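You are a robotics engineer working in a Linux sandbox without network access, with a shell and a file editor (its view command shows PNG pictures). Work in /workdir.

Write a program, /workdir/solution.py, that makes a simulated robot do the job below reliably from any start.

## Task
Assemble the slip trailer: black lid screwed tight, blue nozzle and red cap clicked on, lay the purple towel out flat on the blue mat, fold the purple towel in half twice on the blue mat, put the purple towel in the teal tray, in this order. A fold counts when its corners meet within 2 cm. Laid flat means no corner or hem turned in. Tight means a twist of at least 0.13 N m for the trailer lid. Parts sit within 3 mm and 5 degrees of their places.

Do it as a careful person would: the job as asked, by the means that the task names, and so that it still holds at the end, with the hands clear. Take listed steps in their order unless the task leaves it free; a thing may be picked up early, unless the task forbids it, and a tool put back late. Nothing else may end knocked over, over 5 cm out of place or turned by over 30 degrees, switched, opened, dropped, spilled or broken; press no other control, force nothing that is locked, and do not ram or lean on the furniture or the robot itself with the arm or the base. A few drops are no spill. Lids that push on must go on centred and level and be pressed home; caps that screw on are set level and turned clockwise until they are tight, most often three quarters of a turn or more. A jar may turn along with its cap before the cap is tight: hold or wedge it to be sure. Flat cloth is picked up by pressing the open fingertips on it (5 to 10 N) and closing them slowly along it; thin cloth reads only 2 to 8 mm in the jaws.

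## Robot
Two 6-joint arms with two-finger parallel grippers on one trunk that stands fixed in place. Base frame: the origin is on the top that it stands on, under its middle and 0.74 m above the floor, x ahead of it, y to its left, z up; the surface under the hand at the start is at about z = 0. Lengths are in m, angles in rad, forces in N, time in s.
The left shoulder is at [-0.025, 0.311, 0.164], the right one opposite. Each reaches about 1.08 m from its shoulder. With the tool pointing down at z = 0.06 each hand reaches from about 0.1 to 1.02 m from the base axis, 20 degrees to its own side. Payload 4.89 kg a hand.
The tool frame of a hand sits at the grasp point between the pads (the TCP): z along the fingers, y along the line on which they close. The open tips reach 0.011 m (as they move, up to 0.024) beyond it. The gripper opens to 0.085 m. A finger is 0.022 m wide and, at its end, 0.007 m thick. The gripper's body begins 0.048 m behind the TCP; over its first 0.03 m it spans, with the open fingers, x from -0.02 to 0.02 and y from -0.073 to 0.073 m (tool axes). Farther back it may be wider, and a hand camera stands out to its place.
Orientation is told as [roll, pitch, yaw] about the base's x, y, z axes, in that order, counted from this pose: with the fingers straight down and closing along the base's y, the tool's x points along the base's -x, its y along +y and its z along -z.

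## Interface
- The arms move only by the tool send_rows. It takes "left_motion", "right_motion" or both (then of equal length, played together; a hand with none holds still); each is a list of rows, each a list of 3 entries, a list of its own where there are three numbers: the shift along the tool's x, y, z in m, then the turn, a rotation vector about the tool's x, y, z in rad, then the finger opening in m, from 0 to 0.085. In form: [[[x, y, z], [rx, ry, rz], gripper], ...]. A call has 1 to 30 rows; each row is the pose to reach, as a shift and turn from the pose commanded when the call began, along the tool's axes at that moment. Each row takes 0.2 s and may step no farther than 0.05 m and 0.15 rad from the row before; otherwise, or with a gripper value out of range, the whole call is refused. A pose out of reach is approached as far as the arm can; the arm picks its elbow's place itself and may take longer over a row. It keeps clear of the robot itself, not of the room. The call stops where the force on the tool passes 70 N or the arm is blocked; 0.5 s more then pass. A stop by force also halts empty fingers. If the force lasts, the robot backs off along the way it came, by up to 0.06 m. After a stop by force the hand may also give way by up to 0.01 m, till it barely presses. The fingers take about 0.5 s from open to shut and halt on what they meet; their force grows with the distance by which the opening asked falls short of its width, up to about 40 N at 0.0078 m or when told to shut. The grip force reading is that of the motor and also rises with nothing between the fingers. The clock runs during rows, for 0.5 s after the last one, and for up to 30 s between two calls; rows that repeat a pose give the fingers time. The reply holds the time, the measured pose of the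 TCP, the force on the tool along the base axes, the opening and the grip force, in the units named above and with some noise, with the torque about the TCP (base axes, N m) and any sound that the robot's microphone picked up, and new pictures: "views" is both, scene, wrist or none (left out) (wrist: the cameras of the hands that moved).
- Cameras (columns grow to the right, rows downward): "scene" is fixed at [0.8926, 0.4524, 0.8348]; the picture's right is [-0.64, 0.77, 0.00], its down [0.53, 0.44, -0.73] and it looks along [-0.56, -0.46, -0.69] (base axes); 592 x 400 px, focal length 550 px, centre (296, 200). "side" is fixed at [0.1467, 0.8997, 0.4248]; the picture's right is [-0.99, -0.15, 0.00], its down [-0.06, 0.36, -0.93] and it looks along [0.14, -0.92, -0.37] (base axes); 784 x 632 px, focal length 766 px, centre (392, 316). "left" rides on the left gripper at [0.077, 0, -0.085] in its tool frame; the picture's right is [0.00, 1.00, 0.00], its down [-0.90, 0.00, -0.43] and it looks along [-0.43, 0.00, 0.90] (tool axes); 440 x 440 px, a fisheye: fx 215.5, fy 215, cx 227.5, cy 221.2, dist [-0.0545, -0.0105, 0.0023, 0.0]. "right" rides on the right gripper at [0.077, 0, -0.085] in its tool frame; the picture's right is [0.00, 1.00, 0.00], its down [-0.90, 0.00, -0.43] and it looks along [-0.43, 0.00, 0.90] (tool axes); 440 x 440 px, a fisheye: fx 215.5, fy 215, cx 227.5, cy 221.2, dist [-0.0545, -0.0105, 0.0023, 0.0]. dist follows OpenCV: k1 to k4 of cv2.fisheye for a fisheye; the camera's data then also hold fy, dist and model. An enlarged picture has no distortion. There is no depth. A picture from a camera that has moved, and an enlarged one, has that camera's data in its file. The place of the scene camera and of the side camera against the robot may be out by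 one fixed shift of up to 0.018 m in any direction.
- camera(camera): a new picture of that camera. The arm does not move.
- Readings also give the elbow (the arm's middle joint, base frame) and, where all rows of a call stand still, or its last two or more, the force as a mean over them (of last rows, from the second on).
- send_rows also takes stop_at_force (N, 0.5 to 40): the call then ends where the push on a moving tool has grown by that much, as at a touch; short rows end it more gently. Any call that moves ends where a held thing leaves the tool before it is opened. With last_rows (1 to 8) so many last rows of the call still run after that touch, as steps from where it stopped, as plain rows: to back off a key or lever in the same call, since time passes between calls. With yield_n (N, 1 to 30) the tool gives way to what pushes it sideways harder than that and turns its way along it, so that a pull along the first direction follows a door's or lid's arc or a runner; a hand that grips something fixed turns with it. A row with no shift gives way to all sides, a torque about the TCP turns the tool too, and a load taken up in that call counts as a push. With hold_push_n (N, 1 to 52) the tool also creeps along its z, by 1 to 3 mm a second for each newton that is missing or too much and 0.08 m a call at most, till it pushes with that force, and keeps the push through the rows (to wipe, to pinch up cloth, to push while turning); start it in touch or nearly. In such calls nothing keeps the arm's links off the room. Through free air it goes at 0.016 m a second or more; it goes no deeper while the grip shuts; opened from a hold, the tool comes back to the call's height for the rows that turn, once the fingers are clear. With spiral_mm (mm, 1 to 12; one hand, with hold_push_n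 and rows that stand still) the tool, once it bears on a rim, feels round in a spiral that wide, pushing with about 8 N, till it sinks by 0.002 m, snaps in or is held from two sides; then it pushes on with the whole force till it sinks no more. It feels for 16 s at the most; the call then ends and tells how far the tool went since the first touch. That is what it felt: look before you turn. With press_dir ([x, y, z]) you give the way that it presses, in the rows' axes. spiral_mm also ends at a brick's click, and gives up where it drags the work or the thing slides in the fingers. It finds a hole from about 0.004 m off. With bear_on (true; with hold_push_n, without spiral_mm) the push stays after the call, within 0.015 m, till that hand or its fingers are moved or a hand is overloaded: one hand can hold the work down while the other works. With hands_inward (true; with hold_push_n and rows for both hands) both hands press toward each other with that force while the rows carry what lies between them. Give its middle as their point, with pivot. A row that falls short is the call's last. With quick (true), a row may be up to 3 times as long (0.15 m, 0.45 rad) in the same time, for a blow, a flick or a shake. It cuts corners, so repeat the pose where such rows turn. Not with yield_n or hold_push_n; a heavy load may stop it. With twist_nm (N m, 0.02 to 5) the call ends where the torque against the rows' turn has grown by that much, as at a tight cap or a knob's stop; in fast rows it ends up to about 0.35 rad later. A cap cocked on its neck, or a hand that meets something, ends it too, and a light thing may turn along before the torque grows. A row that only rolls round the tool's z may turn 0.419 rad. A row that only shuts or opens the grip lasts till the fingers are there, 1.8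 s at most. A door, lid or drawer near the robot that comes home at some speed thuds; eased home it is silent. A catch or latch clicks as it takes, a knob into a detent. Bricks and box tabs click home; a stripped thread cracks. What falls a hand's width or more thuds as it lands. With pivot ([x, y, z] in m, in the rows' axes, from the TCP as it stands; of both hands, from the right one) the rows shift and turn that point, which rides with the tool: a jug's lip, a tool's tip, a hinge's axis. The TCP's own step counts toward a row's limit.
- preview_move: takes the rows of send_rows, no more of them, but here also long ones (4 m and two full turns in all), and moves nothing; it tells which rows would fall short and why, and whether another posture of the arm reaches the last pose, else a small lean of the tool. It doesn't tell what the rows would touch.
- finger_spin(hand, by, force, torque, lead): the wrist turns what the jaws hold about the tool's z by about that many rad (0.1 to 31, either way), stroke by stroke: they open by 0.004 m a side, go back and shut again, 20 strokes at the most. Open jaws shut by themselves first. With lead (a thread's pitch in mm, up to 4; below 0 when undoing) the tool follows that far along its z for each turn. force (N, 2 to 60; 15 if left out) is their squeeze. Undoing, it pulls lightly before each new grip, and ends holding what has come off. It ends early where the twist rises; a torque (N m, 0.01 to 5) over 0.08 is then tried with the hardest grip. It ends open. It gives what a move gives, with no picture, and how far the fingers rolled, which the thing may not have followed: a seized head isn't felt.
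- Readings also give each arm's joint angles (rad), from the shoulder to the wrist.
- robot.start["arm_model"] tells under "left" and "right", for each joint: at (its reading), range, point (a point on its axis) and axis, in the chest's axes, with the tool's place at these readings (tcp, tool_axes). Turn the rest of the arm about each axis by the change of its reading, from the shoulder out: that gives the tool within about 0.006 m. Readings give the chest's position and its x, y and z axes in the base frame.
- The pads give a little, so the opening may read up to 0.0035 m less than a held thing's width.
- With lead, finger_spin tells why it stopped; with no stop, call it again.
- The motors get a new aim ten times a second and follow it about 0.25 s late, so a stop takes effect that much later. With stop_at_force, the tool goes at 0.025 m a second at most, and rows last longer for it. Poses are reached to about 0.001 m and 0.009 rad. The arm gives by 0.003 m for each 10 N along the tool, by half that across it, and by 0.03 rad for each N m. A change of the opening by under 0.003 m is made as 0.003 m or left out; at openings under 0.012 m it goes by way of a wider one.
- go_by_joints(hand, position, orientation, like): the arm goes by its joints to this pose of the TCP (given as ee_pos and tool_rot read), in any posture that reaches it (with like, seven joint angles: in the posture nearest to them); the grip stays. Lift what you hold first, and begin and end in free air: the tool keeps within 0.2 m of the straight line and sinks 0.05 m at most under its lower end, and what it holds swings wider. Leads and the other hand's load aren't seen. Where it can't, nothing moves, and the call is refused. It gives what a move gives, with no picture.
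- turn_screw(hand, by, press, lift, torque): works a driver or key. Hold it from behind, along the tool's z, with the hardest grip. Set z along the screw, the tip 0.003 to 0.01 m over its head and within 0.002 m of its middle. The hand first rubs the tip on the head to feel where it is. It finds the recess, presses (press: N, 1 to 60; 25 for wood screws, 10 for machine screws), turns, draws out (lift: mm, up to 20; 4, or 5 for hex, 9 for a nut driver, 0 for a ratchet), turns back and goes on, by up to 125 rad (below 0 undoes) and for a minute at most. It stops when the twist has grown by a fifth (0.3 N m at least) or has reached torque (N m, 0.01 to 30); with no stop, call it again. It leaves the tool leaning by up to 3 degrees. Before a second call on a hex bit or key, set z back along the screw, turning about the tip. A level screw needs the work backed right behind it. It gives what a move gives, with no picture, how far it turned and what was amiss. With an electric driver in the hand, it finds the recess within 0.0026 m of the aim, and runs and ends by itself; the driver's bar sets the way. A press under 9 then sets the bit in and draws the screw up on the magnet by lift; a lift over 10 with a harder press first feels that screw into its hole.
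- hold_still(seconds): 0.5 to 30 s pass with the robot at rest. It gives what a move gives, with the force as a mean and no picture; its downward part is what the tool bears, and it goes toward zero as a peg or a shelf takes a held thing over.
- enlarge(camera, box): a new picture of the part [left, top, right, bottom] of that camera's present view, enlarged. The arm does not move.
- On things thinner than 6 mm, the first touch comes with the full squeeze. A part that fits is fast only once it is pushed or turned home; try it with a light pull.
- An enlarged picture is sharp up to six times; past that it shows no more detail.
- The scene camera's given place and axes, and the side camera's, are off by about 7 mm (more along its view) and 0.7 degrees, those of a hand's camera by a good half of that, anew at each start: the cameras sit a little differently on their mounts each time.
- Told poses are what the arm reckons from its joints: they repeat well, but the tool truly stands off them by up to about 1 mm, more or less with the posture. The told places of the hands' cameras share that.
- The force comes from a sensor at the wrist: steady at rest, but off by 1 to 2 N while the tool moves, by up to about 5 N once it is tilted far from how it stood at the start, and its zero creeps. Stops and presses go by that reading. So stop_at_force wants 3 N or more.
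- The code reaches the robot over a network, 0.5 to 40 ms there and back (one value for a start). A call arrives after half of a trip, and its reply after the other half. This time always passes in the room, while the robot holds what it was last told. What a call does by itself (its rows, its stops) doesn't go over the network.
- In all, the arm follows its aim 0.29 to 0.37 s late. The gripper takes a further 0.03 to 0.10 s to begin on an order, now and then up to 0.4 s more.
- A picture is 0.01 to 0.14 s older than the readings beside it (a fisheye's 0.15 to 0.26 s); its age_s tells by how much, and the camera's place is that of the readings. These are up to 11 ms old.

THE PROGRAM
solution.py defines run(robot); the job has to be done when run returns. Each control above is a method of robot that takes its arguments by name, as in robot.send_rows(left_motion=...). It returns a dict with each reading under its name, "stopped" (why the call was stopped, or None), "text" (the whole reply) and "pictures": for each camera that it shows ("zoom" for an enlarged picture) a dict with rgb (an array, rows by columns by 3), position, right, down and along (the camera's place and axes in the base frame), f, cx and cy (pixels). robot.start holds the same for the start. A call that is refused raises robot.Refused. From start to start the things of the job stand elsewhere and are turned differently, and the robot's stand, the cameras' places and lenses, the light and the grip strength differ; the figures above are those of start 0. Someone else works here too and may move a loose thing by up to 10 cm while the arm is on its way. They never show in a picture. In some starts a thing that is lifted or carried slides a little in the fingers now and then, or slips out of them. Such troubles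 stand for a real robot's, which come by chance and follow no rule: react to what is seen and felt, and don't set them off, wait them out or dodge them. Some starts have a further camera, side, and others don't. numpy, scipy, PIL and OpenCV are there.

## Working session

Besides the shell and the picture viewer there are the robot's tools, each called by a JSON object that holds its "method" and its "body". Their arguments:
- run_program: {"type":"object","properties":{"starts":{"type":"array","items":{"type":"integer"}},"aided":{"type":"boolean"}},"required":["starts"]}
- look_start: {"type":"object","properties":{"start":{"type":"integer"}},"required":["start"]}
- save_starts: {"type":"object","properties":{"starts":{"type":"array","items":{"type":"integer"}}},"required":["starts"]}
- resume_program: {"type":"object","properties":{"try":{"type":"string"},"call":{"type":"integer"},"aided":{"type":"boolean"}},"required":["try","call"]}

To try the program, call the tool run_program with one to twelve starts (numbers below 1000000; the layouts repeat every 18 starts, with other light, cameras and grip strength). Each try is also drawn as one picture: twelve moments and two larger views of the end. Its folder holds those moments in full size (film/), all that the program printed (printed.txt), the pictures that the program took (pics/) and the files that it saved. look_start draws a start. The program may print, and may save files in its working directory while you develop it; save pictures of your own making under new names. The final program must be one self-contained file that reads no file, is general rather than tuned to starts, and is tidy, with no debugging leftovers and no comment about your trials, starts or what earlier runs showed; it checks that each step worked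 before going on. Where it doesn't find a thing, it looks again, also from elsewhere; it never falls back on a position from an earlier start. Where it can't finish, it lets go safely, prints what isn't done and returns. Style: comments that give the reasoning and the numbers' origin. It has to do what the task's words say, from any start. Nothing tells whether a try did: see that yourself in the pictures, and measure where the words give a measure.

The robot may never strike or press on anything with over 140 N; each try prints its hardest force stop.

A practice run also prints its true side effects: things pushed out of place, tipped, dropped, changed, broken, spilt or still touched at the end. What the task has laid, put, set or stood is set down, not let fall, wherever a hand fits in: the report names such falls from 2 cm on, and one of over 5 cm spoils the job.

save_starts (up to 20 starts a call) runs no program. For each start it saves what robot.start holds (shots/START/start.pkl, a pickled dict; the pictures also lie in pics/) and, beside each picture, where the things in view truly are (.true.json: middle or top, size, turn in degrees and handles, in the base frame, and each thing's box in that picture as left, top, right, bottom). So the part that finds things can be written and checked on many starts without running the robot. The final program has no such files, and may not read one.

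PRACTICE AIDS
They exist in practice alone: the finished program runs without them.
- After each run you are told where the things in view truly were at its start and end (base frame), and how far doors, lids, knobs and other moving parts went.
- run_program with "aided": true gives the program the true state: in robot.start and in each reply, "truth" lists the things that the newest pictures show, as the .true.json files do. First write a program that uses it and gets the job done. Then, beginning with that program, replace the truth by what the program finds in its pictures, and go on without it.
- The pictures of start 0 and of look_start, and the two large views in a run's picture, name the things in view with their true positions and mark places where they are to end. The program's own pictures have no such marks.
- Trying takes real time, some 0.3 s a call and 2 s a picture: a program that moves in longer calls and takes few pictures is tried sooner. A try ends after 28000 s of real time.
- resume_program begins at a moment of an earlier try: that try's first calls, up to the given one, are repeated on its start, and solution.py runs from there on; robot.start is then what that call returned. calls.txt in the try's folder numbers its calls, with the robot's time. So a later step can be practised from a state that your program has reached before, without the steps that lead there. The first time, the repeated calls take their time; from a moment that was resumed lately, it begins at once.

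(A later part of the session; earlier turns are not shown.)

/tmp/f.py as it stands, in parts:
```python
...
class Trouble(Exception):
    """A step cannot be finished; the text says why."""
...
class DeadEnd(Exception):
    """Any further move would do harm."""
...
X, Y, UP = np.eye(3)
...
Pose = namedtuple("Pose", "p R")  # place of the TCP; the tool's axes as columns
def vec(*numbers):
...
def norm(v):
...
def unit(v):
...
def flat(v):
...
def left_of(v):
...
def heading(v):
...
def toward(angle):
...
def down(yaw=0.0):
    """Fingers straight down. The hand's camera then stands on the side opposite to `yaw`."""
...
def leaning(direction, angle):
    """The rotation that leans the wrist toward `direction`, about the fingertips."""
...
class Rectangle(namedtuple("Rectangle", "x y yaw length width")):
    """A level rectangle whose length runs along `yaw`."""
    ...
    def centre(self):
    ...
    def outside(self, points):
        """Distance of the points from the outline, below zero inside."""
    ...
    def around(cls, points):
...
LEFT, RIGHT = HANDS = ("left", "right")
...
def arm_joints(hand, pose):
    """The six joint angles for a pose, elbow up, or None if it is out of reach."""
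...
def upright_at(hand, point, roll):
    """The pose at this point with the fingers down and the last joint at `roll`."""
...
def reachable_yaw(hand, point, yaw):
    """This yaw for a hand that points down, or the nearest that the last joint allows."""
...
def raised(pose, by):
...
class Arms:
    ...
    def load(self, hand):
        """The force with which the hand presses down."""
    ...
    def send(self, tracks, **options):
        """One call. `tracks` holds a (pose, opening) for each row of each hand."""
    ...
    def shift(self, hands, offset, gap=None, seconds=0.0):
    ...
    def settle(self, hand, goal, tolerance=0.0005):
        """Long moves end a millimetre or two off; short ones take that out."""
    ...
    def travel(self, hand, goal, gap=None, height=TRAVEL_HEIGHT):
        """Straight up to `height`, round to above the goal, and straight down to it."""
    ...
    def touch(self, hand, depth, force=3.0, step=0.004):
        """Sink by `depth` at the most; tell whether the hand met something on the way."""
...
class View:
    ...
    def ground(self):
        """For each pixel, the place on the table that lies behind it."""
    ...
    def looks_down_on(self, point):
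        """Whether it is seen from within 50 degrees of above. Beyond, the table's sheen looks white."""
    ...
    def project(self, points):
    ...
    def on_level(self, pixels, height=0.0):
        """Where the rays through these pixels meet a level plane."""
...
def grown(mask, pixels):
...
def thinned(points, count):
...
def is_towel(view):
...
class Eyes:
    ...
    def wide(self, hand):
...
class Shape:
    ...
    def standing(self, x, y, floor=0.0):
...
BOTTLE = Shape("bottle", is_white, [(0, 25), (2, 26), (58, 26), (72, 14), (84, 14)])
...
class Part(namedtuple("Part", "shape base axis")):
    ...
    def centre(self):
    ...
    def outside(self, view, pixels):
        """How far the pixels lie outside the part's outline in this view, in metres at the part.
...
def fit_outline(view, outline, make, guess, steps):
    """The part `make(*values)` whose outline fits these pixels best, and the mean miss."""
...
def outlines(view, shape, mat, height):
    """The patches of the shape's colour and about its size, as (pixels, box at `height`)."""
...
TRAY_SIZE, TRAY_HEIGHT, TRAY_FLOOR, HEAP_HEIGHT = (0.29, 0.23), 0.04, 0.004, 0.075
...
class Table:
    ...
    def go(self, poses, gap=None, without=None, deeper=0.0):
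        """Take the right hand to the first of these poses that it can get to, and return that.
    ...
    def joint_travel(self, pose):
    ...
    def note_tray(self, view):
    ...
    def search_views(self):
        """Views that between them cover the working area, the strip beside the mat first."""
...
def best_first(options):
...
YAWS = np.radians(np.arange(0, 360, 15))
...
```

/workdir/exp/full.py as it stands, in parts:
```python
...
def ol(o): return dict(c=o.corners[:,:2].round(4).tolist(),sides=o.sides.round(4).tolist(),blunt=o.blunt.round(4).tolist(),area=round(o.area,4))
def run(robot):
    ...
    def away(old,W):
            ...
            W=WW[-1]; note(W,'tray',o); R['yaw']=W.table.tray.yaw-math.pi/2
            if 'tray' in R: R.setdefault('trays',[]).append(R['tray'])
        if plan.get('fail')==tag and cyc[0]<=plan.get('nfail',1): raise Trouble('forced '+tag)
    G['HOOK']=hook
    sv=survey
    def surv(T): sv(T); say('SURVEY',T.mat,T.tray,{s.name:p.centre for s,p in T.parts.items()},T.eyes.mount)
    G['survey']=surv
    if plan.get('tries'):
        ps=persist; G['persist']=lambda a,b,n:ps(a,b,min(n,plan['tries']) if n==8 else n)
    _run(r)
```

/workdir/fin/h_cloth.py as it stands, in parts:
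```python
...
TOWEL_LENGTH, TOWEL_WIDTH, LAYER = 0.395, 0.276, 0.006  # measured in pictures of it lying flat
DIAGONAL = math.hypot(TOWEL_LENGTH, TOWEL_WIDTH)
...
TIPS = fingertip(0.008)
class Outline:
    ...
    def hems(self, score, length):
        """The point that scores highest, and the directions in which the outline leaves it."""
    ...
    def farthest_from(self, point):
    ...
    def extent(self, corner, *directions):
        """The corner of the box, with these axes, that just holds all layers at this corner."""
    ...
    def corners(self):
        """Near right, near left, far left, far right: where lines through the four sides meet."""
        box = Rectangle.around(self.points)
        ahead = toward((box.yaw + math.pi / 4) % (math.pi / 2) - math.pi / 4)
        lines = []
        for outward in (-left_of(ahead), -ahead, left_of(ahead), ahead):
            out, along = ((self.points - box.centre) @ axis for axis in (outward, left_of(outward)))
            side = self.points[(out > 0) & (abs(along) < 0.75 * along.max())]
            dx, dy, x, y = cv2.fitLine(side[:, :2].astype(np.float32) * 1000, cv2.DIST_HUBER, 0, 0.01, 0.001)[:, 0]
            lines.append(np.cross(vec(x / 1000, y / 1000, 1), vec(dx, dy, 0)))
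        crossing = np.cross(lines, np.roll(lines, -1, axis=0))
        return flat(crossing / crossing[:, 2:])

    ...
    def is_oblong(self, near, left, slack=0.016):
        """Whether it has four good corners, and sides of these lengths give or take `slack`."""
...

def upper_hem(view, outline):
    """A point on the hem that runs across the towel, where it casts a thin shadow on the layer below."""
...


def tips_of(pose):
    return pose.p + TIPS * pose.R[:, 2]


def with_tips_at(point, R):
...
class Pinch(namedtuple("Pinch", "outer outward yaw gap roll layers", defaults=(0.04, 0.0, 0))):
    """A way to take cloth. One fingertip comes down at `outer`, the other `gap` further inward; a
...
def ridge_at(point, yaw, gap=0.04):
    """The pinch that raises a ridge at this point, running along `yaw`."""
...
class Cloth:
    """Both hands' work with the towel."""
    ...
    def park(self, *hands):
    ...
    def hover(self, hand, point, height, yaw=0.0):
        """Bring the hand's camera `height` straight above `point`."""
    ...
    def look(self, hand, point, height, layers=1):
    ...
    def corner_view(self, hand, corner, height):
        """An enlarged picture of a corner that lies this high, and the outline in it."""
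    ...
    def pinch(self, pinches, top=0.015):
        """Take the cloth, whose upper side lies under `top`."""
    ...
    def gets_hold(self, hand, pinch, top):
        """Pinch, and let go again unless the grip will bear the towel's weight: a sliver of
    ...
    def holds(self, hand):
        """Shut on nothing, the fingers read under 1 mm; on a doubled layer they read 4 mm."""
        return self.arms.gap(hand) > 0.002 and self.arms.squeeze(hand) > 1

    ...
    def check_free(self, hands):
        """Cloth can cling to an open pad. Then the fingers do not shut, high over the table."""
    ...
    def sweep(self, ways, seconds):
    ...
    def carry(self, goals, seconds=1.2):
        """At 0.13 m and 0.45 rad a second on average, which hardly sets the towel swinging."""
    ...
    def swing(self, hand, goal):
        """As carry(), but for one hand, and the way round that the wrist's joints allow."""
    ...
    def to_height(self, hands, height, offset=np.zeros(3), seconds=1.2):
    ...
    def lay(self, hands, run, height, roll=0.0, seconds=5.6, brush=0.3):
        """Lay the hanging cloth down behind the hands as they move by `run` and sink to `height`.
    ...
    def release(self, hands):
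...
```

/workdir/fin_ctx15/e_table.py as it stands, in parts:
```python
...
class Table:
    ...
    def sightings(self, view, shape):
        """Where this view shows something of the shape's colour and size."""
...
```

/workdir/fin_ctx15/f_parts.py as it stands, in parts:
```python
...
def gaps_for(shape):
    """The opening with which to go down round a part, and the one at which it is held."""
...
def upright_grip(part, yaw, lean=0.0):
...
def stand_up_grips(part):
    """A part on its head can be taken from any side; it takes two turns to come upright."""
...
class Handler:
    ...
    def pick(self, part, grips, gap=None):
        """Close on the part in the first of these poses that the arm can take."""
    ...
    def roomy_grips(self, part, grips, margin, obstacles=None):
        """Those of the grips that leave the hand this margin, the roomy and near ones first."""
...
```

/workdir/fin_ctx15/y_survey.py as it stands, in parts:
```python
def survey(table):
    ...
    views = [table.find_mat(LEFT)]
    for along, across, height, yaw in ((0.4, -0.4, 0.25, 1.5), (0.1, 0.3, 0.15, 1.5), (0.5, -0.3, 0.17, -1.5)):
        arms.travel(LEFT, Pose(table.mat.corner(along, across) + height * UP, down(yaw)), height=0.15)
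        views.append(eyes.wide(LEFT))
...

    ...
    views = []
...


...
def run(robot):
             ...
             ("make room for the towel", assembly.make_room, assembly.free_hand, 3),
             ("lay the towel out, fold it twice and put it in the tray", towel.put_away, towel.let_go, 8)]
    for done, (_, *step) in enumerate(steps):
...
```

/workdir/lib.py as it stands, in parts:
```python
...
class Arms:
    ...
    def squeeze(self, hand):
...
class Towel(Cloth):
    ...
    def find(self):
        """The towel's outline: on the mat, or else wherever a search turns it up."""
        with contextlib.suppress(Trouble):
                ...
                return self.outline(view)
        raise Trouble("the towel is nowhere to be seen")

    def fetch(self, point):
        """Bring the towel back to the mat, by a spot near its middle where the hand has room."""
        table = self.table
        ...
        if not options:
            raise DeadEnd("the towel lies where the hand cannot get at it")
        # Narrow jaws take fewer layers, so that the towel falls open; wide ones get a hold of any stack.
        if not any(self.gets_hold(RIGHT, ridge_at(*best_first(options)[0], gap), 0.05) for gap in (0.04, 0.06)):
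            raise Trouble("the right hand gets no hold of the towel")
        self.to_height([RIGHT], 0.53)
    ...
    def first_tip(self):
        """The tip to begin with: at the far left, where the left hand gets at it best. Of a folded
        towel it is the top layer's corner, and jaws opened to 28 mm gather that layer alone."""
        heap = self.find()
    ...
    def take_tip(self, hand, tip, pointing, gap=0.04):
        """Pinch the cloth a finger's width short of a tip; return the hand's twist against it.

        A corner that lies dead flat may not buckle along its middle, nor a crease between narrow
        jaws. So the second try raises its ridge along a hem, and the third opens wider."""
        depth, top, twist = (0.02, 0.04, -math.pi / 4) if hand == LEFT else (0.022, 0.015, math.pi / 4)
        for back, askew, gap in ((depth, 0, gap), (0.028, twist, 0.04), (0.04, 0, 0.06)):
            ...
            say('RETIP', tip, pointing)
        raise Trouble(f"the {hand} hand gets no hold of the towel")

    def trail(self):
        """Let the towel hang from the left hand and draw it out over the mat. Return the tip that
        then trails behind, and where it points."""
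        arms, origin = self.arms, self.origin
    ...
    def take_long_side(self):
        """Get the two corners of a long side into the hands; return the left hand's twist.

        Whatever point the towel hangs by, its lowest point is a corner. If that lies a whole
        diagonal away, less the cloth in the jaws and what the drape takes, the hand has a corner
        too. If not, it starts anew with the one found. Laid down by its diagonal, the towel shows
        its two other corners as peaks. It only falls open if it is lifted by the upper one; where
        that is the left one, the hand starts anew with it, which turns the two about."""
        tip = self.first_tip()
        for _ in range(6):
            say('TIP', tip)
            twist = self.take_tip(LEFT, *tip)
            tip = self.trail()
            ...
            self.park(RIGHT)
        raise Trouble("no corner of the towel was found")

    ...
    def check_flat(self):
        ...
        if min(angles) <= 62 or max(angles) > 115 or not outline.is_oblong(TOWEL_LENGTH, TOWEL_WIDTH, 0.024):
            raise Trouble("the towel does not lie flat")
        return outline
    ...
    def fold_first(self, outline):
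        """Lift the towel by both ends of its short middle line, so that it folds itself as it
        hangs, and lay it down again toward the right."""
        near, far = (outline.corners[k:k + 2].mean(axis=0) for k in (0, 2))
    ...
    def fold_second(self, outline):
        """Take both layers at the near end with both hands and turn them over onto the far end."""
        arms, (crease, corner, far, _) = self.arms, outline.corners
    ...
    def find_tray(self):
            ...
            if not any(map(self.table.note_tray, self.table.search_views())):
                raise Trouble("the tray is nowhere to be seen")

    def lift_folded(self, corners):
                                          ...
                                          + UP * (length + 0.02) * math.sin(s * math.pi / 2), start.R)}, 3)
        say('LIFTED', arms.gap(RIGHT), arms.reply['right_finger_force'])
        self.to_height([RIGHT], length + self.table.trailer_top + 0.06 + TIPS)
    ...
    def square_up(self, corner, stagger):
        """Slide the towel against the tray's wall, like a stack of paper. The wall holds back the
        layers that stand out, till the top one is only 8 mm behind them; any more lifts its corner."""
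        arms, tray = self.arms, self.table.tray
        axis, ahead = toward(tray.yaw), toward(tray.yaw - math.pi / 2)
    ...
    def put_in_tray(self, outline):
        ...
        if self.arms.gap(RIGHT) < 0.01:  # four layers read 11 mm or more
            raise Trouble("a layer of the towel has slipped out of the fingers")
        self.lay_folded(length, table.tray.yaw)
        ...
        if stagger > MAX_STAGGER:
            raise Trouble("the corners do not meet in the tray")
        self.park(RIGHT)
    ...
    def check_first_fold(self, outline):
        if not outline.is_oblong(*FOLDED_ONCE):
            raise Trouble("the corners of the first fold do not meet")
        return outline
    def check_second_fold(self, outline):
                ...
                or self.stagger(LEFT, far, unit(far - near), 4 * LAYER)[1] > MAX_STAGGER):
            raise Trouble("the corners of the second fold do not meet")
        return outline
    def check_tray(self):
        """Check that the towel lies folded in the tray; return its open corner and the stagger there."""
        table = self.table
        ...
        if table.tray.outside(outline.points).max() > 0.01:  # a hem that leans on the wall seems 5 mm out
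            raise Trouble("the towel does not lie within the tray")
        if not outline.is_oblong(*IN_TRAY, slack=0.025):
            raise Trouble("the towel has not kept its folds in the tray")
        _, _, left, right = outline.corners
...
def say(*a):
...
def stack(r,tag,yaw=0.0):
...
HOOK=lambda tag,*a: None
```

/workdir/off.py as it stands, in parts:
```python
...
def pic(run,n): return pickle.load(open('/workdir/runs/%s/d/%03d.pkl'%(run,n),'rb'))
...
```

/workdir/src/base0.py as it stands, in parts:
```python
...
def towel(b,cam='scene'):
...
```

View /workdir/v/m.png

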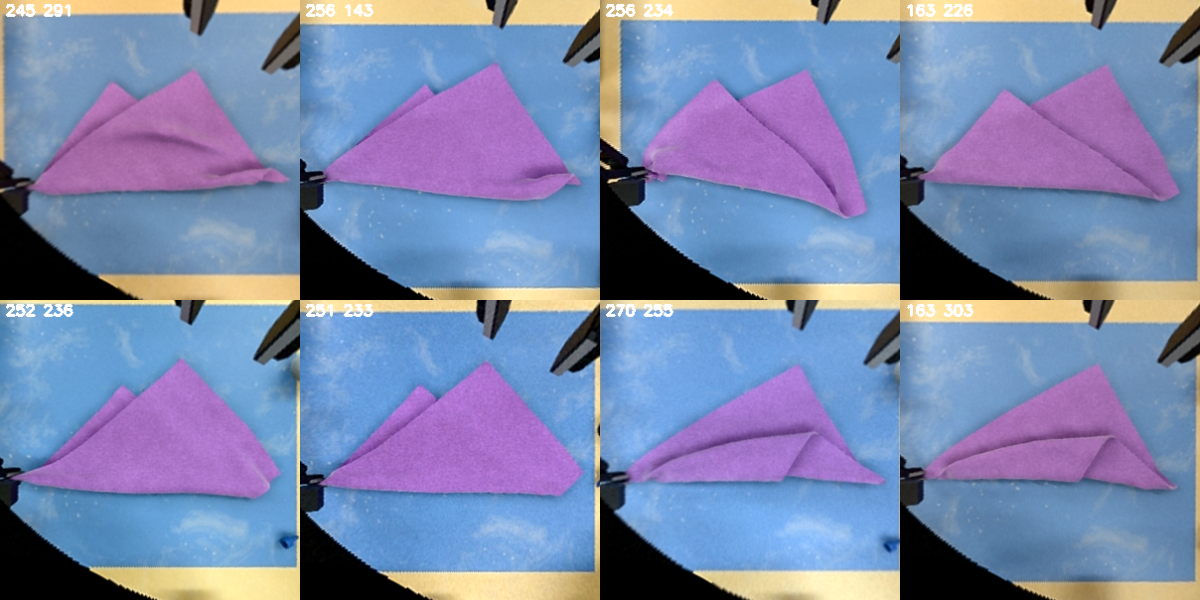

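```bash
cd /workdir && cat > fin/i_towel.py <<'E'
# ---------------------------------------------------------------------------------------------
# Laying the towel out, folding it, and putting it in the tray
# ---------------------------------------------------------------------------------------------

# In the second fold the outer layer goes round the inner one, which costs it some 27 mm of length:
# more than the 20 mm allowed. So the first fold sets the upper layer about 11 mm along the crease,
# by jaws turned a little off the middle line, and the lower and the upper corners share the loss.
FOLD_TWIST = 0.12
FOLD_INSET = 0.014  # half a finger's width and 3 mm: the pads are just within the hem
FOLD_ASIDE = {LEFT: 0.003, RIGHT: 0.0055}  # a ridge rises about this far right of the jaws' middle
FLAP = 0.0445  # of cloth, gathered in jaws opened to 56 mm; let go, it unrolls ahead of the tips
SCOOP_ROLL = 0.4  # with the jaws 72 mm apart, one finger is on the mat and one on the four layers
MAX_STAGGER = 0.02  # as the task allows
TRAY_WALL = 0.1086  # from the tray's middle to a hem that touches its long wall

# The near and the left side of the folded towel. The bends take and add a few millimetres.
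FOLDED_ONCE = (TOWEL_LENGTH / 2 - 0.003, TOWEL_WIDTH)
ON_MAT = (TOWEL_LENGTH / 2 - 0.003, TOWEL_WIDTH / 2 + 0.002)
IN_TRAY = (TOWEL_WIDTH / 2 + 0.006, TOWEL_LENGTH / 2)


class Towel(Cloth):
    def put_away(self):
        self.put_in_tray(self.fold_second(self.fold_first(self.lay_out())))

    # -- laying it out --

    def find(self):
        """The towel's outline: on the mat, or else wherever a search turns it up."""
        with contextlib.suppress(Trouble):
            return self.look(LEFT, self.table.mat.centre, 0.4)
        self.park(LEFT)
        for view in self.table.search_views():
            with contextlib.suppress(Trouble):
                return self.outline(view)
        raise Trouble("the towel is nowhere to be seen")

    def fetch(self, point):
        """Bring the towel back to the mat, by a spot near its middle where the hand has room."""
        table = self.table
        self.park(LEFT)
        heap = self.look(RIGHT, point, 0.3, layers=4)
        obstacles, options = table.obstacles(), []
        for share, rim, yaw in itertools.product((0, 0.35, 0.7), thinned(heap.points, 12), YAWS[::3]):
            spot = heap.centre + share * (rim - heap.centre)
            pose = ridge_at(spot, yaw, 0.06).pose(0.012)
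            room = table.room(pose, 0.06, obstacles)
            if room > 0:
                cost = share + 0.05 * table.joint_travel(pose) - 10 * min(room, 0.03)
                options.append((cost, (spot, yaw)))
        if not options:
            raise DeadEnd("the towel lies where the hand cannot get at it")
        # Narrow jaws take fewer layers, so that the towel falls open; wide ones take any stack.
        spot, yaw = best_first(options)[0]
        if not any(self.gets_hold(RIGHT, ridge_at(spot, yaw, gap), 0.05) for gap in (0.04, 0.06)):
            raise Trouble("the right hand gets no hold of the towel")
        self.to_height([RIGHT], 0.53)  # even hanging by a corner, it is then off the table
        self.swing(RIGHT, Pose(self.origin + vec(-0.03, -0.15, 0.53), down()))
        self.to_height([RIGHT], 0.37)
        self.lay([RIGHT], vec(0.03, 0.25, 0), 0.03, seconds=4, brush=0.5)
        self.release([RIGHT])
        self.park(RIGHT)

    def first_tip(self):
        """The tip to begin with: at the far left, where the left hand gets at it best. Of a folded
        towel it is the top layer's corner, and jaws opened to 28 mm gather that layer alone."""
        heap = self.find()
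        if self.table.mat.outside(heap.centre) > -0.05:
            self.fetch(heap.centre)
            heap = self.find()
        if abs(heap.sides - 2 * ON_MAT).max() < 0.03:
            _, near, far, _ = self.look(LEFT, heap.centre, 0.26, layers=4).corners
            ahead = unit(far - near)
            corner, back = self.stagger(LEFT, far, ahead, 4 * LAYER)
            return corner - back * ahead, unit(ahead + left_of(ahead)), 0.028
        offsets = heap.points - heap.centre
        folded = heap.area > 0.85 * np.prod(Rectangle.around(heap.points)[3:])
        return *heap.tip(norm(offsets) + 0.3 * offsets @ toward(0.5)), 0.028 if folded else 0.04

    def take_tip(self, hand, tip, pointing, gap=0.04):
        """Pinch the cloth a finger's width short of a tip; return the hand's twist against it.

        A corner that lies dead flat may not buckle along its middle, nor a crease between narrow
        jaws. So the second try raises its ridge along a hem, 14 and 26 mm from the two hems, and
        the third opens wider."""
        depth, top, twist = (0.02, 0.04, -math.pi / 4) if hand == LEFT else (0.022, 0.015, math.pi / 4)
        for back, askew, opening in ((depth, 0, gap), (0.028, twist, 0.04), (0.04, 0, 0.06)):
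            spot = tip - back * pointing + 0.011 * askew * left_of(pointing)
            yaw = reachable_yaw(hand, spot, heading(pointing) + askew)
            if self.gets_hold(hand, ridge_at(spot, yaw, opening), top):
                say('TRIED', hand, back, opening, self.arms.gap(hand), self.arms.squeeze(hand))
                return askew
            say('MISSED', hand, back, opening)
            self.hover(hand, tip - 0.03 * pointing, 0.3, yaw)
            outline = self.outline(self.eyes.wide(hand), LAYER)
            tip, pointing = outline.tip(outline.points @ pointing - 0.5 * norm(outline.points - tip))
            say('RETIP', tip, pointing)
        raise Trouble(f"the {hand} hand gets no hold of the towel")

    def trail(self):
        """Let the towel hang from the left hand and draw it out over the mat. Return the tip that
        then trails behind, and where it points."""
        arms, origin = self.arms, self.origin
        high = origin + vec(-0.06, 0.03, 0.52)  # more than its diagonal
        self.swing(LEFT, upright_at(LEFT, high, arm_joints(LEFT, arms.pose(LEFT))[5]))
        self.swing(LEFT, Pose(origin + vec(0, -0.15, 0.52), down(math.pi / 2)))
        self.to_height([LEFT], 0.47)
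        start = arms.pose(LEFT)
        self.sweep({LEFT: lambda s: Pose(start.p + vec(0, 0.39 * s, -0.36 * s**1.2), start.R)}, 4)
        arms.travel(RIGHT, Pose(origin + vec(0, -0.16, 0.25), down(-math.pi / 2)), 0.04)
        return self.outline(self.eyes.wide(RIGHT)).farthest_from(arms.pose(LEFT).p)

    def lay_diagonal(self):
        """Lay the towel down, folded along the diagonal between the hands; free the right hand
        and look. The hands are as far apart as the diagonal, less the 22 mm that each has taken."""
        arms, origin = self.arms, self.origin
        self.carry({LEFT: Pose(origin + vec(0.17, 0.22, 0.3), down(math.pi / 2)),
                    RIGHT: Pose(origin + vec(0.17, -0.215, 0.3), down(-math.pi / 2))})
        self.to_height(HANDS, 0.235)  # the corners hang 0.226 m under the diagonal
        self.to_height(HANDS, 0.035, -0.24 * X, seconds=3)
        self.release([RIGHT])
        arms.travel(RIGHT, Pose(origin + vec(0.05, -0.08, 0.25), down(-0.5)), 0.04)
        return self.eyes.wide(RIGHT)

    def take_long_side(self):
        """Get the two corners of a long side into the hands; return the left hand's twist.

        Whatever point the towel hangs by, its lowest point is a corner. If that lies a whole
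        diagonal away, less the 60 mm that the jaws and the drape take at the most, the hand has
        a corner too. If not, it starts anew with the one found.

        Laid down by its diagonal, the towel shows its two other corners as peaks. The right one
        shares a long side with the corner held, but the towel only falls open if it is lifted by
        the upper one. Where that is the left one, the hand starts anew with it, which turns the
        two about. It does the same where the long side is 35 mm short: that is bunched in the
        jaws or turned under, and the hands would pull it taut."""
        arms, tip = self.arms, self.first_tip()
        for _ in range(8):
            say('TIP', tip)
            twist = self.take_tip(LEFT, *tip)
            tip = self.trail()
            say('TRAIL', tip, norm(tip[0] - tips_of(arms.pose(LEFT))))
            if norm(tip[0] - tips_of(arms.pose(LEFT))) > DIAGONAL - 0.06:
                self.take_tip(RIGHT, *tip)
                view = self.lay_diagonal()
                outline = self.outline(view, LAYER)
                right = right_peak_on_top(view, outline)
                tip = outline.tip(outline.points @ toward(-0.35 if right else 0.35))
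                side = tip[0] - flat(arms.pose(LEFT).p) - 0.02 * Y
                say('HEM', right, norm(side))
                if right and norm(side) > TOWEL_LENGTH - 0.035:
                    # A ridge along the hem springs flat again when it is let go.
                    outward = left_of(unit(side))
                    spot = tip[0] - FOLD_INSET * unit(side) - 0.006 * outward
                    self.pinch({RIGHT: Pinch(spot, outward, heading(side), layers=1)})
                    return twist
            else:
                self.to_height([LEFT], 0.04, 0.03 * Y)
            self.release([LEFT])
            self.park(RIGHT)
        raise Trouble("no corner of the towel was found")

    def lay_out(self):
        """Hang the towel by a long side, nearly taut, and draw it out across the middle of the mat."""
        self.table.heap = []  # no longer a thing to keep clear of
        self.park(RIGHT)
        twist = self.take_long_side()
        middle = vec(self.table.mat.x - 0.125, self.origin[1] + 0.01, 0.34)
        self.carry({LEFT: Pose(middle + 0.176 * Y + 0.012 * X, down(math.pi / 4 + twist)),
                    RIGHT: Pose(middle - 0.176 * Y, down(-math.pi / 2))})
        self.to_height(HANDS, 0.29)  # its lower hem is just off the mat
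        self.lay(HANDS, 0.3 * X, 0.022, brush=0.45)  # any lower, and the ridges stay in the cloth
        self.release(HANDS)
        return self.check_flat()

    def spread(self, hand, point, pointing):
        """A hard pinch can leave a corner rolled like a cone. Fingers that open on it undo that."""
        arms, across = self.arms, left_of(pointing)
        above = Pinch(point + 0.012 * across, across, heading(pointing), 0.024).pose(0.03)
        arms.travel(hand, above, 0.024)
        arms.settle(hand, above, 0.001)
        arms.touch(hand, 0.04)
        gaps = (0.024, 0.024, *np.arange(0.03, 0.061, 0.006), 0.06)
        arms.send({hand: [(arms.pose(hand), gap) for gap in gaps]}, hold_push_n=8)
        arms.shift([hand], 0.1 * UP, seconds=1.2)

    # -- folding --

    def fold_first(self, outline):
        """Lift the towel by both ends of its short middle line, so that it folds itself as it
        hangs, and lay it down again toward the right."""
        near, far = (outline.corners[k:k + 2].mean(axis=0) for k in (0, 2))
        along, mat = unit(far - near), self.table.mat
        spots = {LEFT: near + FOLD_INSET * along, RIGHT: far - FOLD_INSET * along}
        self.pinch({hand: ridge_at(spots[hand] + FOLD_ASIDE[hand] * Y, heading(along) + FOLD_TWIST, 0.048)
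                    for hand in HANDS})
        HOOK('pinched')
        self.to_height(HANDS, 0.235)  # half its length and the fingertips, with 20 mm to spare
        HOOK('hung')
        # Where both arms reach it at ease, and where it is on the mat after either fold.
        place = vec(mat.x - 0.033, np.clip(mat.y - 0.06, -0.03, 0.11), 0)
        half = norm(spots[RIGHT] - spots[LEFT]) / 2 * X
        self.carry({RIGHT: Pose(place + vec(0, 0.16, 0.225) + half, down()),
                    LEFT: Pose(place + vec(0, 0.16, 0.225) - half, down())})
        self.lay(HANDS, -0.26 * Y, 0.011, roll=1.0)
        self.release(HANDS)
        self.park(RIGHT)
        return self.check_first_fold(self.look(LEFT, place + 0.03 * Y, 0.33, layers=2))

    def fold_second(self, outline):
        """Take both layers at the near end with both hands and turn them over onto the far end."""
        arms, (crease, corner, far, _) = self.arms, outline.corners
        ahead, hem = unit(far - corner), unit(crease - corner)
        # The two open corners decide the result, so they are measured from close by.
        self.hover(LEFT, corner + 0.04 * ahead, 0.26, -math.pi / 2)
        corner = self.corner_view(LEFT, corner, LAYER)[1].extent(corner, -ahead, left_of(ahead))
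        far = self.corner_view(LEFT, far, LAYER)[1].extent(far, ahead, left_of(ahead))
        say('REACH', corner, far)
        ahead = unit(far - corner)
        across = -left_of(ahead)
        # Each hand is 25 mm in from its end of the hem, with its outer finger on the mat beside it.
        spots = {LEFT: corner + 0.025 * across, RIGHT: outline.corners[1] + 0.172 * hem}
        self.pinch({hand: Pinch(spots[hand] - 0.004 * ahead, -ahead, heading(side * across), 0.056, 0.12, 2)
                    for hand, side in ((LEFT, 1), (RIGHT, -1))}, top=0.026)

        def turning(hand, start, s):
            """An arch a little flatter than a half circle, so that the cloth stays slack and does
            not drag its lower half along. The hand leans by 1 rad to lay the flap out ahead."""
            foot = flat(tips_of(start))
            span = TOWEL_WIDTH - FLAP - (foot + spots[hand] - 2 * corner) @ ahead
            place = (foot + (ahead * span - 0.003 * across) * (1 - math.cos(math.pi * s)) / 2
                     + UP * (0.006 + 0.032 * s + 0.42 * span * math.sin(math.pi * s)))
            return with_tips_at(place, leaning(ahead, 1.02 * s) @ start.R)

        HOOK('gripped')
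        say('FLIP', [(tips_of(arms.pose(hand)) - corner) @ ahead for hand in HANDS], ahead)
        self.sweep({hand: functools.partial(turning, hand, arms.pose(hand)) for hand in HANDS}, 6)
        HOOK('flipped')
        # Half open, the fingers draw off ahead and smooth the flap down as they go.
        arms.send({hand: [(raised(arms.pose(hand), 0.006), 0.03)] * 2 for hand in HANDS})
        arms.shift(HANDS, 0.07 * ahead + 0.03 * UP, seconds=2)
        arms.shift(HANDS, 0.1 * UP)
        self.check_free(HANDS)
        self.park(RIGHT)
        return self.check_second_fold(self.look(LEFT, far + 0.06 * across - 0.04 * ahead, 0.26, layers=4))

    # -- into the tray --

    def find_tray(self):
        self.park(RIGHT)
        if not self.table.note_tray(self.eyes.wide(RIGHT)):
            if not any(map(self.table.note_tray, self.table.search_views())):
                raise Trouble("the tray is nowhere to be seen")

    def lift_folded(self, corners):
        """Hang the folded towel by the middle of the side where its four hems lie, so that the
        layers cannot slide on each other. Return how far it hangs down."""
        arms, (_, near, far, crease) = self.arms, corners
        outward = left_of(unit(far - near))
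        spot = far - 0.074 * unit(far - near)
        scoop = Pinch(spot + 0.007 * outward, outward, heading(outward) - math.pi / 2, 0.072, SCOOP_ROLL, 4)
        self.pinch({RIGHT: scoop}, top=0.034)
        # The hand rises in an arc round the crease, which so leaves the mat without sliding.
        start = arms.pose(RIGHT)
        length = norm(far - crease) - (spot - tips_of(start)) @ outward
        self.sweep({RIGHT: lambda s: Pose(start.p - outward * (length - 0.03) * s
                                          + UP * (length + 0.02) * math.sin(s * math.pi / 2), start.R)}, 3)
        say('LIFTED', arms.gap(RIGHT), arms.reply['right_finger_force'])
        self.to_height([RIGHT], length + self.table.trailer_top + 0.06 + TIPS)
        return length

    def carry_folded(self):
        """Take the hanging towel, level, to where its lower end will land just within the tray's
        near wall. It is 10 mm off the middle, toward the wall that square_up() slides it to."""
        tray, axis = self.table.tray, toward(self.table.tray.yaw)
        place = tray.corner(-1, 0) + 0.021 * axis - 0.01 * left_of(axis)
        R = leaning(axis, SCOOP_ROLL) @ down(tray.yaw - math.pi / 2)
        self.swing(RIGHT, with_tips_at(place + tips_of(self.arms.pose(RIGHT))[2] * UP, R))

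    def lay_folded(self, length):
        """Lay the towel along the tray, till the fingertips are just over its four layers."""
        arms, axis = self.arms, toward(self.table.tray.yaw)
        self.to_height([RIGHT], length + 0.04 + TIPS)
        self.lay([RIGHT], (length + 0.008) * axis, 0.04, seconds=4.4, brush=0.4)
        # The finger that lies on the towel stays where it is.
        pose, opening = arms.pose(RIGHT), leaning(axis, SCOOP_ROLL) @ axis
        arms.send({RIGHT: [(Pose(pose.p + opening * (gap - 0.02) / 2, pose.R), gap)
                           for gap in (0.035, 0.05, 0.065, 0.08, 0.08)]})
        arms.shift([RIGHT], 0.12 * UP + 0.03 * axis)
        self.check_free([RIGHT])

    def square_up(self, corner, stagger):
        """Slide the towel against the tray's wall, like a stack of paper. The wall holds back the
        layers that stand out, till the top one is only 8 mm behind them; any more lifts its corner.
        A push of 6 N takes the stack along, but not the tray."""
        arms, tray = self.arms, self.table.tray
        axis, ahead = toward(tray.yaw), toward(tray.yaw - math.pi / 2)
        run = TRAY_WALL - (corner - tray.centre) @ ahead + stagger - 0.008
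        above = ridge_at(corner - 0.055 * axis - 0.04 * ahead, heading(ahead), 0.07).pose(0.05)
        arms.travel(RIGHT, above, 0.07)
        arms.settle(RIGHT, above, 0.001)
        arms.touch(RIGHT, 0.045)
        start = arms.pose(RIGHT)
        runs = (0, *np.linspace(0, run, np.clip(round(run / 0.005), 2, 20) + 1), run)
        say('SLIDE', run, stagger)
        arms.send({RIGHT: [(Pose(start.p + part * ahead, start.R), 0.07) for part in runs]}, hold_push_n=6)
        arms.send({RIGHT: [(raised(arms.pose(RIGHT), lift), 0.07) for lift in (0.01, 0.025, 0.05)]})

    def put_in_tray(self, outline):
        self.park(LEFT)
        self.find_tray()
        length = self.lift_folded(outline.corners)
        self.carry_folded()
        self.table.note_tray(self.eyes.wide(RIGHT))  # it may have been moved meanwhile
        self.carry_folded()
        say('CARRIED', self.arms.gap(RIGHT))
        if self.arms.gap(RIGHT) < 0.01:  # four layers read 11 mm or more
            raise Trouble("a layer of the towel has slipped out of the fingers")
        self.lay_folded(length)
        # The corners also lie up to 10 mm apart sideways, so it pays to stay well under the limit.
        # A slide gains less each time, so less is asked of the later ones.
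        corner, stagger = self.check_tray()
        for enough in (0.012, 0.016, 0.018):
            if stagger > enough:
                self.square_up(corner, stagger)
                corner, stagger = self.check_tray()
        if stagger > MAX_STAGGER:
            raise Trouble("the corners do not meet in the tray")
        self.park(RIGHT)

    # -- the checks --

    def corner_angle(self, outline, corner):
        """The angle between the hems at this corner, and its tip. A rolled tip stands 25 mm high."""
        view, near = self.corner_view(LEFT, corner, LAYER / 2)
        tip, first, second = near.hems(near.points @ unit(corner - outline.centre), 0.02)
        tip = flat(view.on_level(view.project(tip + LAYER / 2 * UP), 0.025))
        return math.degrees(math.acos(first @ second)), tip, -unit(first + second)

    def check_flat(self):
        """A rolled corner looks sharp; it is spread, up to four times, at varying depths. One that
        is turned in looks blunt, and a hem that is turned in or pleated shortens a side."""
        for depth, sharp in ((0.022, 72), (0.04, 62), (0.03, 62), (0.055, 62), (None, 0)):
            self.park(RIGHT)
            outline = self.look(LEFT, vec(self.table.mat.x + 0.06, self.origin[1], 0), 0.38)
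            angles, tips, pointings = zip(*(self.corner_angle(outline, c) for c in outline.corners))
            say('ANGLES', np.round(angles), outline.blunt)
            worst = np.argmin(angles)
            if angles[worst] >= sharp:
                break
            hand, other = HANDS if worst in (1, 2) else reversed(HANDS)
            self.park(other)
            self.spread(hand, tips[worst] - depth * pointings[worst], pointings[worst])
        if min(angles) < 62 or max(angles) > 115 or not outline.is_oblong(TOWEL_LENGTH, TOWEL_WIDTH, 0.024):
            raise Trouble("the towel does not lie flat")
        return outline

    def check_first_fold(self, outline):
        """Corners that miss each other by 20 mm lengthen a side or blunt a corner of the outline."""
        if not outline.is_oblong(*FOLDED_ONCE):
            raise Trouble("the corners of the first fold do not meet")
        return outline

    def check_second_fold(self, outline):
        _, near, far, _ = outline.corners
        if (not outline.is_oblong(*ON_MAT)
                or self.stagger(LEFT, far, unit(far - near), 4 * LAYER)[1] > MAX_STAGGER):
            raise Trouble("the corners of the second fold do not meet")
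        return outline

    def check_tray(self):
        """Check that the towel lies folded in the tray; return its open corner and the stagger there."""
        table = self.table
        self.hover(RIGHT, table.tray.centre + 0.06 * toward(table.tray.yaw), 0.3)
        view = self.eyes.wide(RIGHT)
        table.note_tray(view)
        outline = self.outline(view, 3.5 * LAYER)
        HOOK('in tray', outline)
        say('TRAYCHK', table.tray, table.tray.outside(outline.points).max(), outline.centre - table.tray.centre)
        if table.tray.outside(outline.points).max() > 0.01:  # a hem that leans on the wall seems 5 mm out
            raise Trouble("the towel does not lie within the tray")
        if not outline.is_oblong(*IN_TRAY, slack=0.025):
            raise Trouble("the towel has not kept its folds in the tray")
        _, _, left, right = outline.corners
        return self.stagger(RIGHT, right, unit(right - left), 4 * LAYER + TRAY_FLOOR)


E
python3 - <<'E'
def sub(path,old,new):
    s=open(path).read(); assert s.count(old)==1,(path,old,s.count(old)); open(path,'w').write(s.replace(old,new))
h='/workdir/fin/h_cloth.py'
s=open(h).read(); a=s.index('def upper_hem'); e=s.index('def tips_of')
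s=s[:a]+'''def right_peak_on_top(view, outline):
    """Of a towel folded along its diagonal. The upper layer's hem casts a thin shadow on the lower
    layer. From the right peak it runs past the middle on the left, 40 to 90 mm away."""
    light = np.log(view.rgb[..., 1].astype(np.float32) + 10)
    shadow = cv2.GaussianBlur(light, (0, 0), 3) - cv2.GaussianBlur(light, (0, 0), 1)
    # The two ends have folds and shadows of their own.
    within = ~grown(~is_towel(view), 7) & (norm(view.ground - outline.centre - 0.03 * X) < 0.1)
    darkest = view.ground[within][np.argsort(shadow[within])[-30:]]
    return np.median(darkest[:, 1]) > outline.centre[1] + 0.03


'''+s[e:]
open(h,'w').write(s)
sub(h,'''        """Shut on nothing, the fingers read under 1 mm; on a doubled layer they read 4 mm."""
        return self.arms.gap(hand) > 0.002 and''','''        """Shut on nothing, the fingers read 0; on one layer 2 mm, and on a doubled one 4 mm."""
        return self.arms.gap(hand) > 0.001 and''')
sub('/workdir/fin/y_survey.py','towel.let_go, 8)]','towel.let_go, 10)]')
sub('/workdir/exp/full.py','if n==8 else','if n==10 else')
E
./b.sh exp/full.py; cat > /tmp/p3.py <<'E'
from off import *
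out=pickle.load(open('/tmp/hem.pkl','rb'))
W=Cloth.__new__(Cloth)
class T: holds=staticmethod(lambda c:True)
W.table=T; k=0
for o in out:
    v=view(o[0],o[1]); ol=W.outline(v,LAYER); d=pic(o[0],o[1]); held=flat(vec(*d['last']['left_ee_pos']))+0.02*Y
    r=right_peak_on_top(v,ol); tip=ol.tip(ol.points@toward(-.35 if r else .35)); s=norm(tip[0]-held)
    if r and abs(s-o[5])>0.002 or (o[2]==0 and not r): print(o[:3],r,round(s,4),round(o[5],4))
    k+=1
print(k)
E
./py /tmp/p3.py; python3 mkfinal.py /tmp/f.py; python3 lint.py /tmp/f.py 108
```

```text
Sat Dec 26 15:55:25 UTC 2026
('088_start219', 63, 0) True 0.3113 0
('088_start220', 63, 0) True 0.3995 0.3221
('091_start255', 290, 1) True 0.4151 0.4054
('092_start262', 278, 1) True 0.3156 0
179
2105 lines []
unused arg mat 550
unused arg mat 555
unused arg mat 560
unused local width 968
undefined set()
799 109 box = Rectangle(box.x, box.y, box.yaw % math.pi - math.pi / 2, box.wid
827 119 boxes = [box for _, box in outlines(view, shape, self.mat, shape.lengt
830 121 and not (bottle and bottle.outside(view, view.project(box.centre + sha
836 111 places = [place for place in self.sightings(view, shape) if norm(flat(
1083 114 abs(part.axis[2]) > 0.95 or self.roomy_grips(there, stand_up_grips(the
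1093 116 return self.pick(part, self.roomy_grips(part, [upright_grip(part, yaw)
1145 114 fits = [fit_outline(view, pixels, lambda x, y: shape.standing(x, y, fl
1427 115 dx, dy, x, y = cv2.fitLine(side[:, :2].astype(np.float32) * 1000, cv2.
2049 111 for along, across, height, yaw in ((0.4, -0.4, 0.25, 1.5), (0.1, 0.3, 
```

```bash
cd /workdir && sed -n '545,566p;795,801p;822,838p;962,975p;1078,1095p;1140,1147p' /tmp/f.py
```

```text
    mat_blue = np.median(blue[bare]) if bare.sum() > 5000 else 0.28
    mask = (blue > np.where(over_mat, mat_blue + 0.14, 0.12)) & (red < -0.4 * blue) & (light > 25)
    return filled(mask & ~is_tray(view), view)


def is_cap(view, mat):
    red, blue, _ = view.colours
    return filled((red > 0.45) & (blue < 0.55 * red), view)


def is_black(view, mat):
    light = view.colours[2]
    return light < 0.4 * np.percentile(light, 70)


def is_white(view, mat):
    red, blue, light = view.colours
    table = is_table(view)
    table_blue = np.median(blue[table]) if table.any() else -0.35
    return cleaned((blue > 0.62 * table_blue) & (blue < 0.08) & (abs(red) < 0.12)
                   & (light > 0.6 * np.percentile(light, 70)), 2)

            for pixels in patches(cleaned(is_mat(view), 2), 5000)[:1]:
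                box = Rectangle.around(view.on_level(pixels))
                if 0.3 < box.width and box.length < 0.8:
                    if abs(box.yaw) > math.pi / 4:  # its first side is to be the one along x
                        box = Rectangle(box.x, box.y, box.yaw % math.pi - math.pi / 2, box.width, box.length)
                    self.mat = box
                    return view
                self.heap = np.vstack([points, (points + points.mean(axis=0)) / 2])
                return

    def sightings(self, view, shape):
        """Where this view shows something of the shape's colour and size."""
        boxes = [box for _, box in outlines(view, shape, self.mat, shape.length / 3 if shape is not BOTTLE else 0.045)]
        bottle = self.parts.get(BOTTLE) if shape is not BOTTLE else None
        return [box.centre for box in boxes if self.holds(box.centre) and view.looks_down_on(box.centre)
                and not (bottle and bottle.outside(view, view.project(box.centre + shape.length / 3 * UP)[None])[0] < 0)]

    def note_things(self, view):
        """Note what a wide view shows to have been moved, which is by 0.1 m at the most."""
        self.note_tray(view)
        for shape, part in self.parts.items():
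            places = [place for place in self.sightings(view, shape) if norm(flat(place - part.centre)) < 0.13]
            if len(places) == 1 and norm(flat(places[0] - part.centre)) > 0.015:
                self.parts[shape] = shape.standing(*places[0][:2])
        raise Trouble(f"the {shape.name} is nowhere to be seen")

    # -- picking up and putting down --

    def pick(self, part, grips, gap=None):
        """Close on the part in the first of these poses that the arm can take."""
        arms, (wide, width) = self.arms, gaps_for(part.shape)
        gap = gap or wide
        hover = self.table.go((raised(grip, 0.03) for grip in grips), gap, part.shape, deeper=0.03)
        arms.settle(RIGHT, hover, 0.001)
        if arms.touch(RIGHT, arms.pose(RIGHT).p[2] - hover.p[2] + 0.027, force=5):
            raise Trouble(f"the fingers met something on the way down to the {part.shape.name}")
        arms.settle(RIGHT, raised(hover, -0.03))
        self.close(part.shape, gap)
        for spot, yaw in itertools.product(self.spots(self.arms.pose(RIGHT).p, obstacles)[:25], YAWS):
            spin = turn(yaw * UP)
            pose = Pose(spot + spin @ (grip.p - foot), spin @ grip.R)
            there = Part(part.shape, spot + spin @ (part.base - foot), spin @ part.axis)
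            if table.room(pose, gaps_for(part.shape)[0], obstacles) > 0.02 and (
                    abs(part.axis[2]) > 0.95 or self.roomy_grips(there, stand_up_grips(there), 0.025, obstacles)):
                options.append((self.effort(grip, pose), (pose, there)))
        self.put_down(best_first(options))

    def take_upright(self, shape):
        """Get the part into the upright hand, open end down."""
        for _ in range(6):
            part = self.find(shape)
            try:
                if part.upright:
                    return self.pick(part, self.roomy_grips(part, [upright_grip(part, yaw) for yaw in YAWS], 0.008))
                self.stand_up(part)
            except OutOfReach:
        shape, floor = (LID, HOME[LID]) if self.lid_on else (MOUTH, 0.0)
        for point in table.places(BOTTLE):
            for _ in range(4):
                table.look_down(point, table.trailer_top + 0.055)
                view = self.eyes.close(RIGHT, point + 0.08 * UP, 0.04)
                fits = [fit_outline(view, pixels, lambda x, y: shape.standing(x, y, floor), box[:2], (0.001,) * 2)
                        for pixels, box in outlines(view, shape, table.mat, 0.08)]
                part, miss = min(fits, key=lambda fit: fit[1], default=(None, 1))
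```

```bash
cd /workdir && python3 - <<'E'
def sub(path,old,new):
    path='/workdir/fin/'+path; s=open(path).read(); assert s.count(old)==1,(path,old,s.count(old)); open(path,'w').write(s.replace(old,new))
sub('e_table.py','''                        box = Rectangle(box.x, box.y, box.yaw % math.pi - math.pi / 2, box.width, box.length)
''','''                        yaw = box.yaw % math.pi - math.pi / 2
                        box = Rectangle(box.x, box.y, yaw, box.width, box.length)
''')
sub('e_table.py','''        boxes = [box for _, box in outlines(view, shape, self.mat, shape.length / 3 if shape is not BOTTLE else 0.045)]
        bottle = self.parts.get(BOTTLE) if shape is not BOTTLE else None
        return [box.centre for box in boxes if self.holds(box.centre) and view.looks_down_on(box.centre)
                and not (bottle and bottle.outside(view, view.project(box.centre + shape.length / 3 * UP)[None])[0] < 0)]
''','''        height, bottle = (0.045, None) if shape is BOTTLE else (shape.length / 3, self.parts.get(BOTTLE))
        places = [box.centre for _, box in outlines(view, shape, self.mat, height)]
        return [place for place in places if self.holds(place) and view.looks_down_on(place)
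                and not (bottle and bottle.outside(view, view.project(place + height * UP)[None])[0] < 0)]
''')
sub('e_table.py','''            places = [place for place in self.sightings(view, shape) if norm(flat(place - part.centre)) < 0.13]
''','''            places = [place for place in self.sightings(view, shape)
                      if norm(flat(place - part.centre)) < 0.13]
''')
sub('f_parts.py','''        arms, (wide, width) = self.arms, gaps_for(part.shape)
        gap = gap or wide
''','''        arms, gap = self.arms, gap or gaps_for(part.shape)[0]
''')
sub('f_parts.py','''                    abs(part.axis[2]) > 0.95 or self.roomy_grips(there, stand_up_grips(there), 0.025, obstacles)):
''','''                    abs(part.axis[2]) > 0.95
                    or self.roomy_grips(there, stand_up_grips(there), 0.025, obstacles)):
''')
sub('f_parts.py','''                    return self.pick(part, self.roomy_grips(part, [upright_grip(part, yaw) for yaw in YAWS], 0.008))
''','''                    grips = [upright_grip(part, yaw) for yaw in YAWS]
                    return self.pick(part, self.roomy_grips(part, grips, 0.008))
''')
sub('g_trailer.py','''                fits = [fit_outline(view, pixels, lambda x, y: shape.standing(x, y, floor), box[:2], (0.001,) * 2)
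''','''                fits = [fit_outline(view, pixels, lambda x, y: shape.standing(x, y, floor),
                                    box[:2], (0.001,) * 2)
''')
sub('h_cloth.py','''            dx, dy, x, y = cv2.fitLine(side[:, :2].astype(np.float32) * 1000, cv2.DIST_HUBER, 0, 0.01, 0.001)[:, 0]
''','''            millimetres = side[:, :2].astype(np.float32) * 1000
            dx, dy, x, y = cv2.fitLine(millimetres, cv2.DIST_HUBER, 0, 0.01, 0.001)[:, 0]
''')
sub('y_survey.py','''    for along, across, height, yaw in ((0.4, -0.4, 0.25, 1.5), (0.1, 0.3, 0.15, 1.5), (0.5, -0.3, 0.17, -1.5)):
''','''    stations = ((0.4, -0.4, 0.25, 1.5), (0.1, 0.3, 0.15, 1.5), (0.5, -0.3, 0.17, -1.5))
    for along, across, height, yaw in stations:
''')
sub('i_towel.py','''                if right and norm(side) > TOWEL_LENGTH - 0.035:''','''                if right and 0 < TOWEL_LENGTH - norm(side) < 0.035:''')
sub('i_towel.py','''        two about. It does the same where the long side is 35 mm short: that is bunched in the
        jaws or turned under, and the hands would pull it taut."""''','''        two about. It does the same where the long side has the wrong length: then that is bunched
        in the jaws or turned under, and the hands might pull it taut."""''')
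s=open('/workdir/fin/a_geometry.py').read()
doc='''"""Assemble the slip trailer; lay the towel out, fold it twice and put it in the tray.

Everything is found with the hand cameras, which are first calibrated on the mat's edges. The small
parts are measured by fitting their known shapes to their outlines. The right hand stands them up,
sets them on the bottle and screws or presses them home; the left hand holds the bottle for the
last turn of the lid. The towel is hung by a corner, then by its diagonal, then by a long side, and
drawn out flat. Both hands fold it, and the right one carries it to the tray by its four hems.

Each step is checked by sight, force or sound. After a mishap the hands put down what they hold and
the step begins anew. Lengths are in m, angles in rad and forces in N, all in the base frame.
"""

'''
open('/workdir/fin/a_geometry.py','w').write(doc+s)
E
python3 mkfinal.py /tmp/f.py; python3 lint.py /tmp/f.py 108; ./b.sh exp/full.py "$(python3 -c "
import json; print(json.dumps([dict(towel=1,tries=3,fail=f) for f in ['tray','f2','f1','hung','tray','f2','f1','tray','f2','tray','f1','hung']]))")"
```

```text
2123 lines []
unused arg mat 562
unused arg mat 567
unused arg mat 572
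undefined set()
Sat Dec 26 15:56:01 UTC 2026
```

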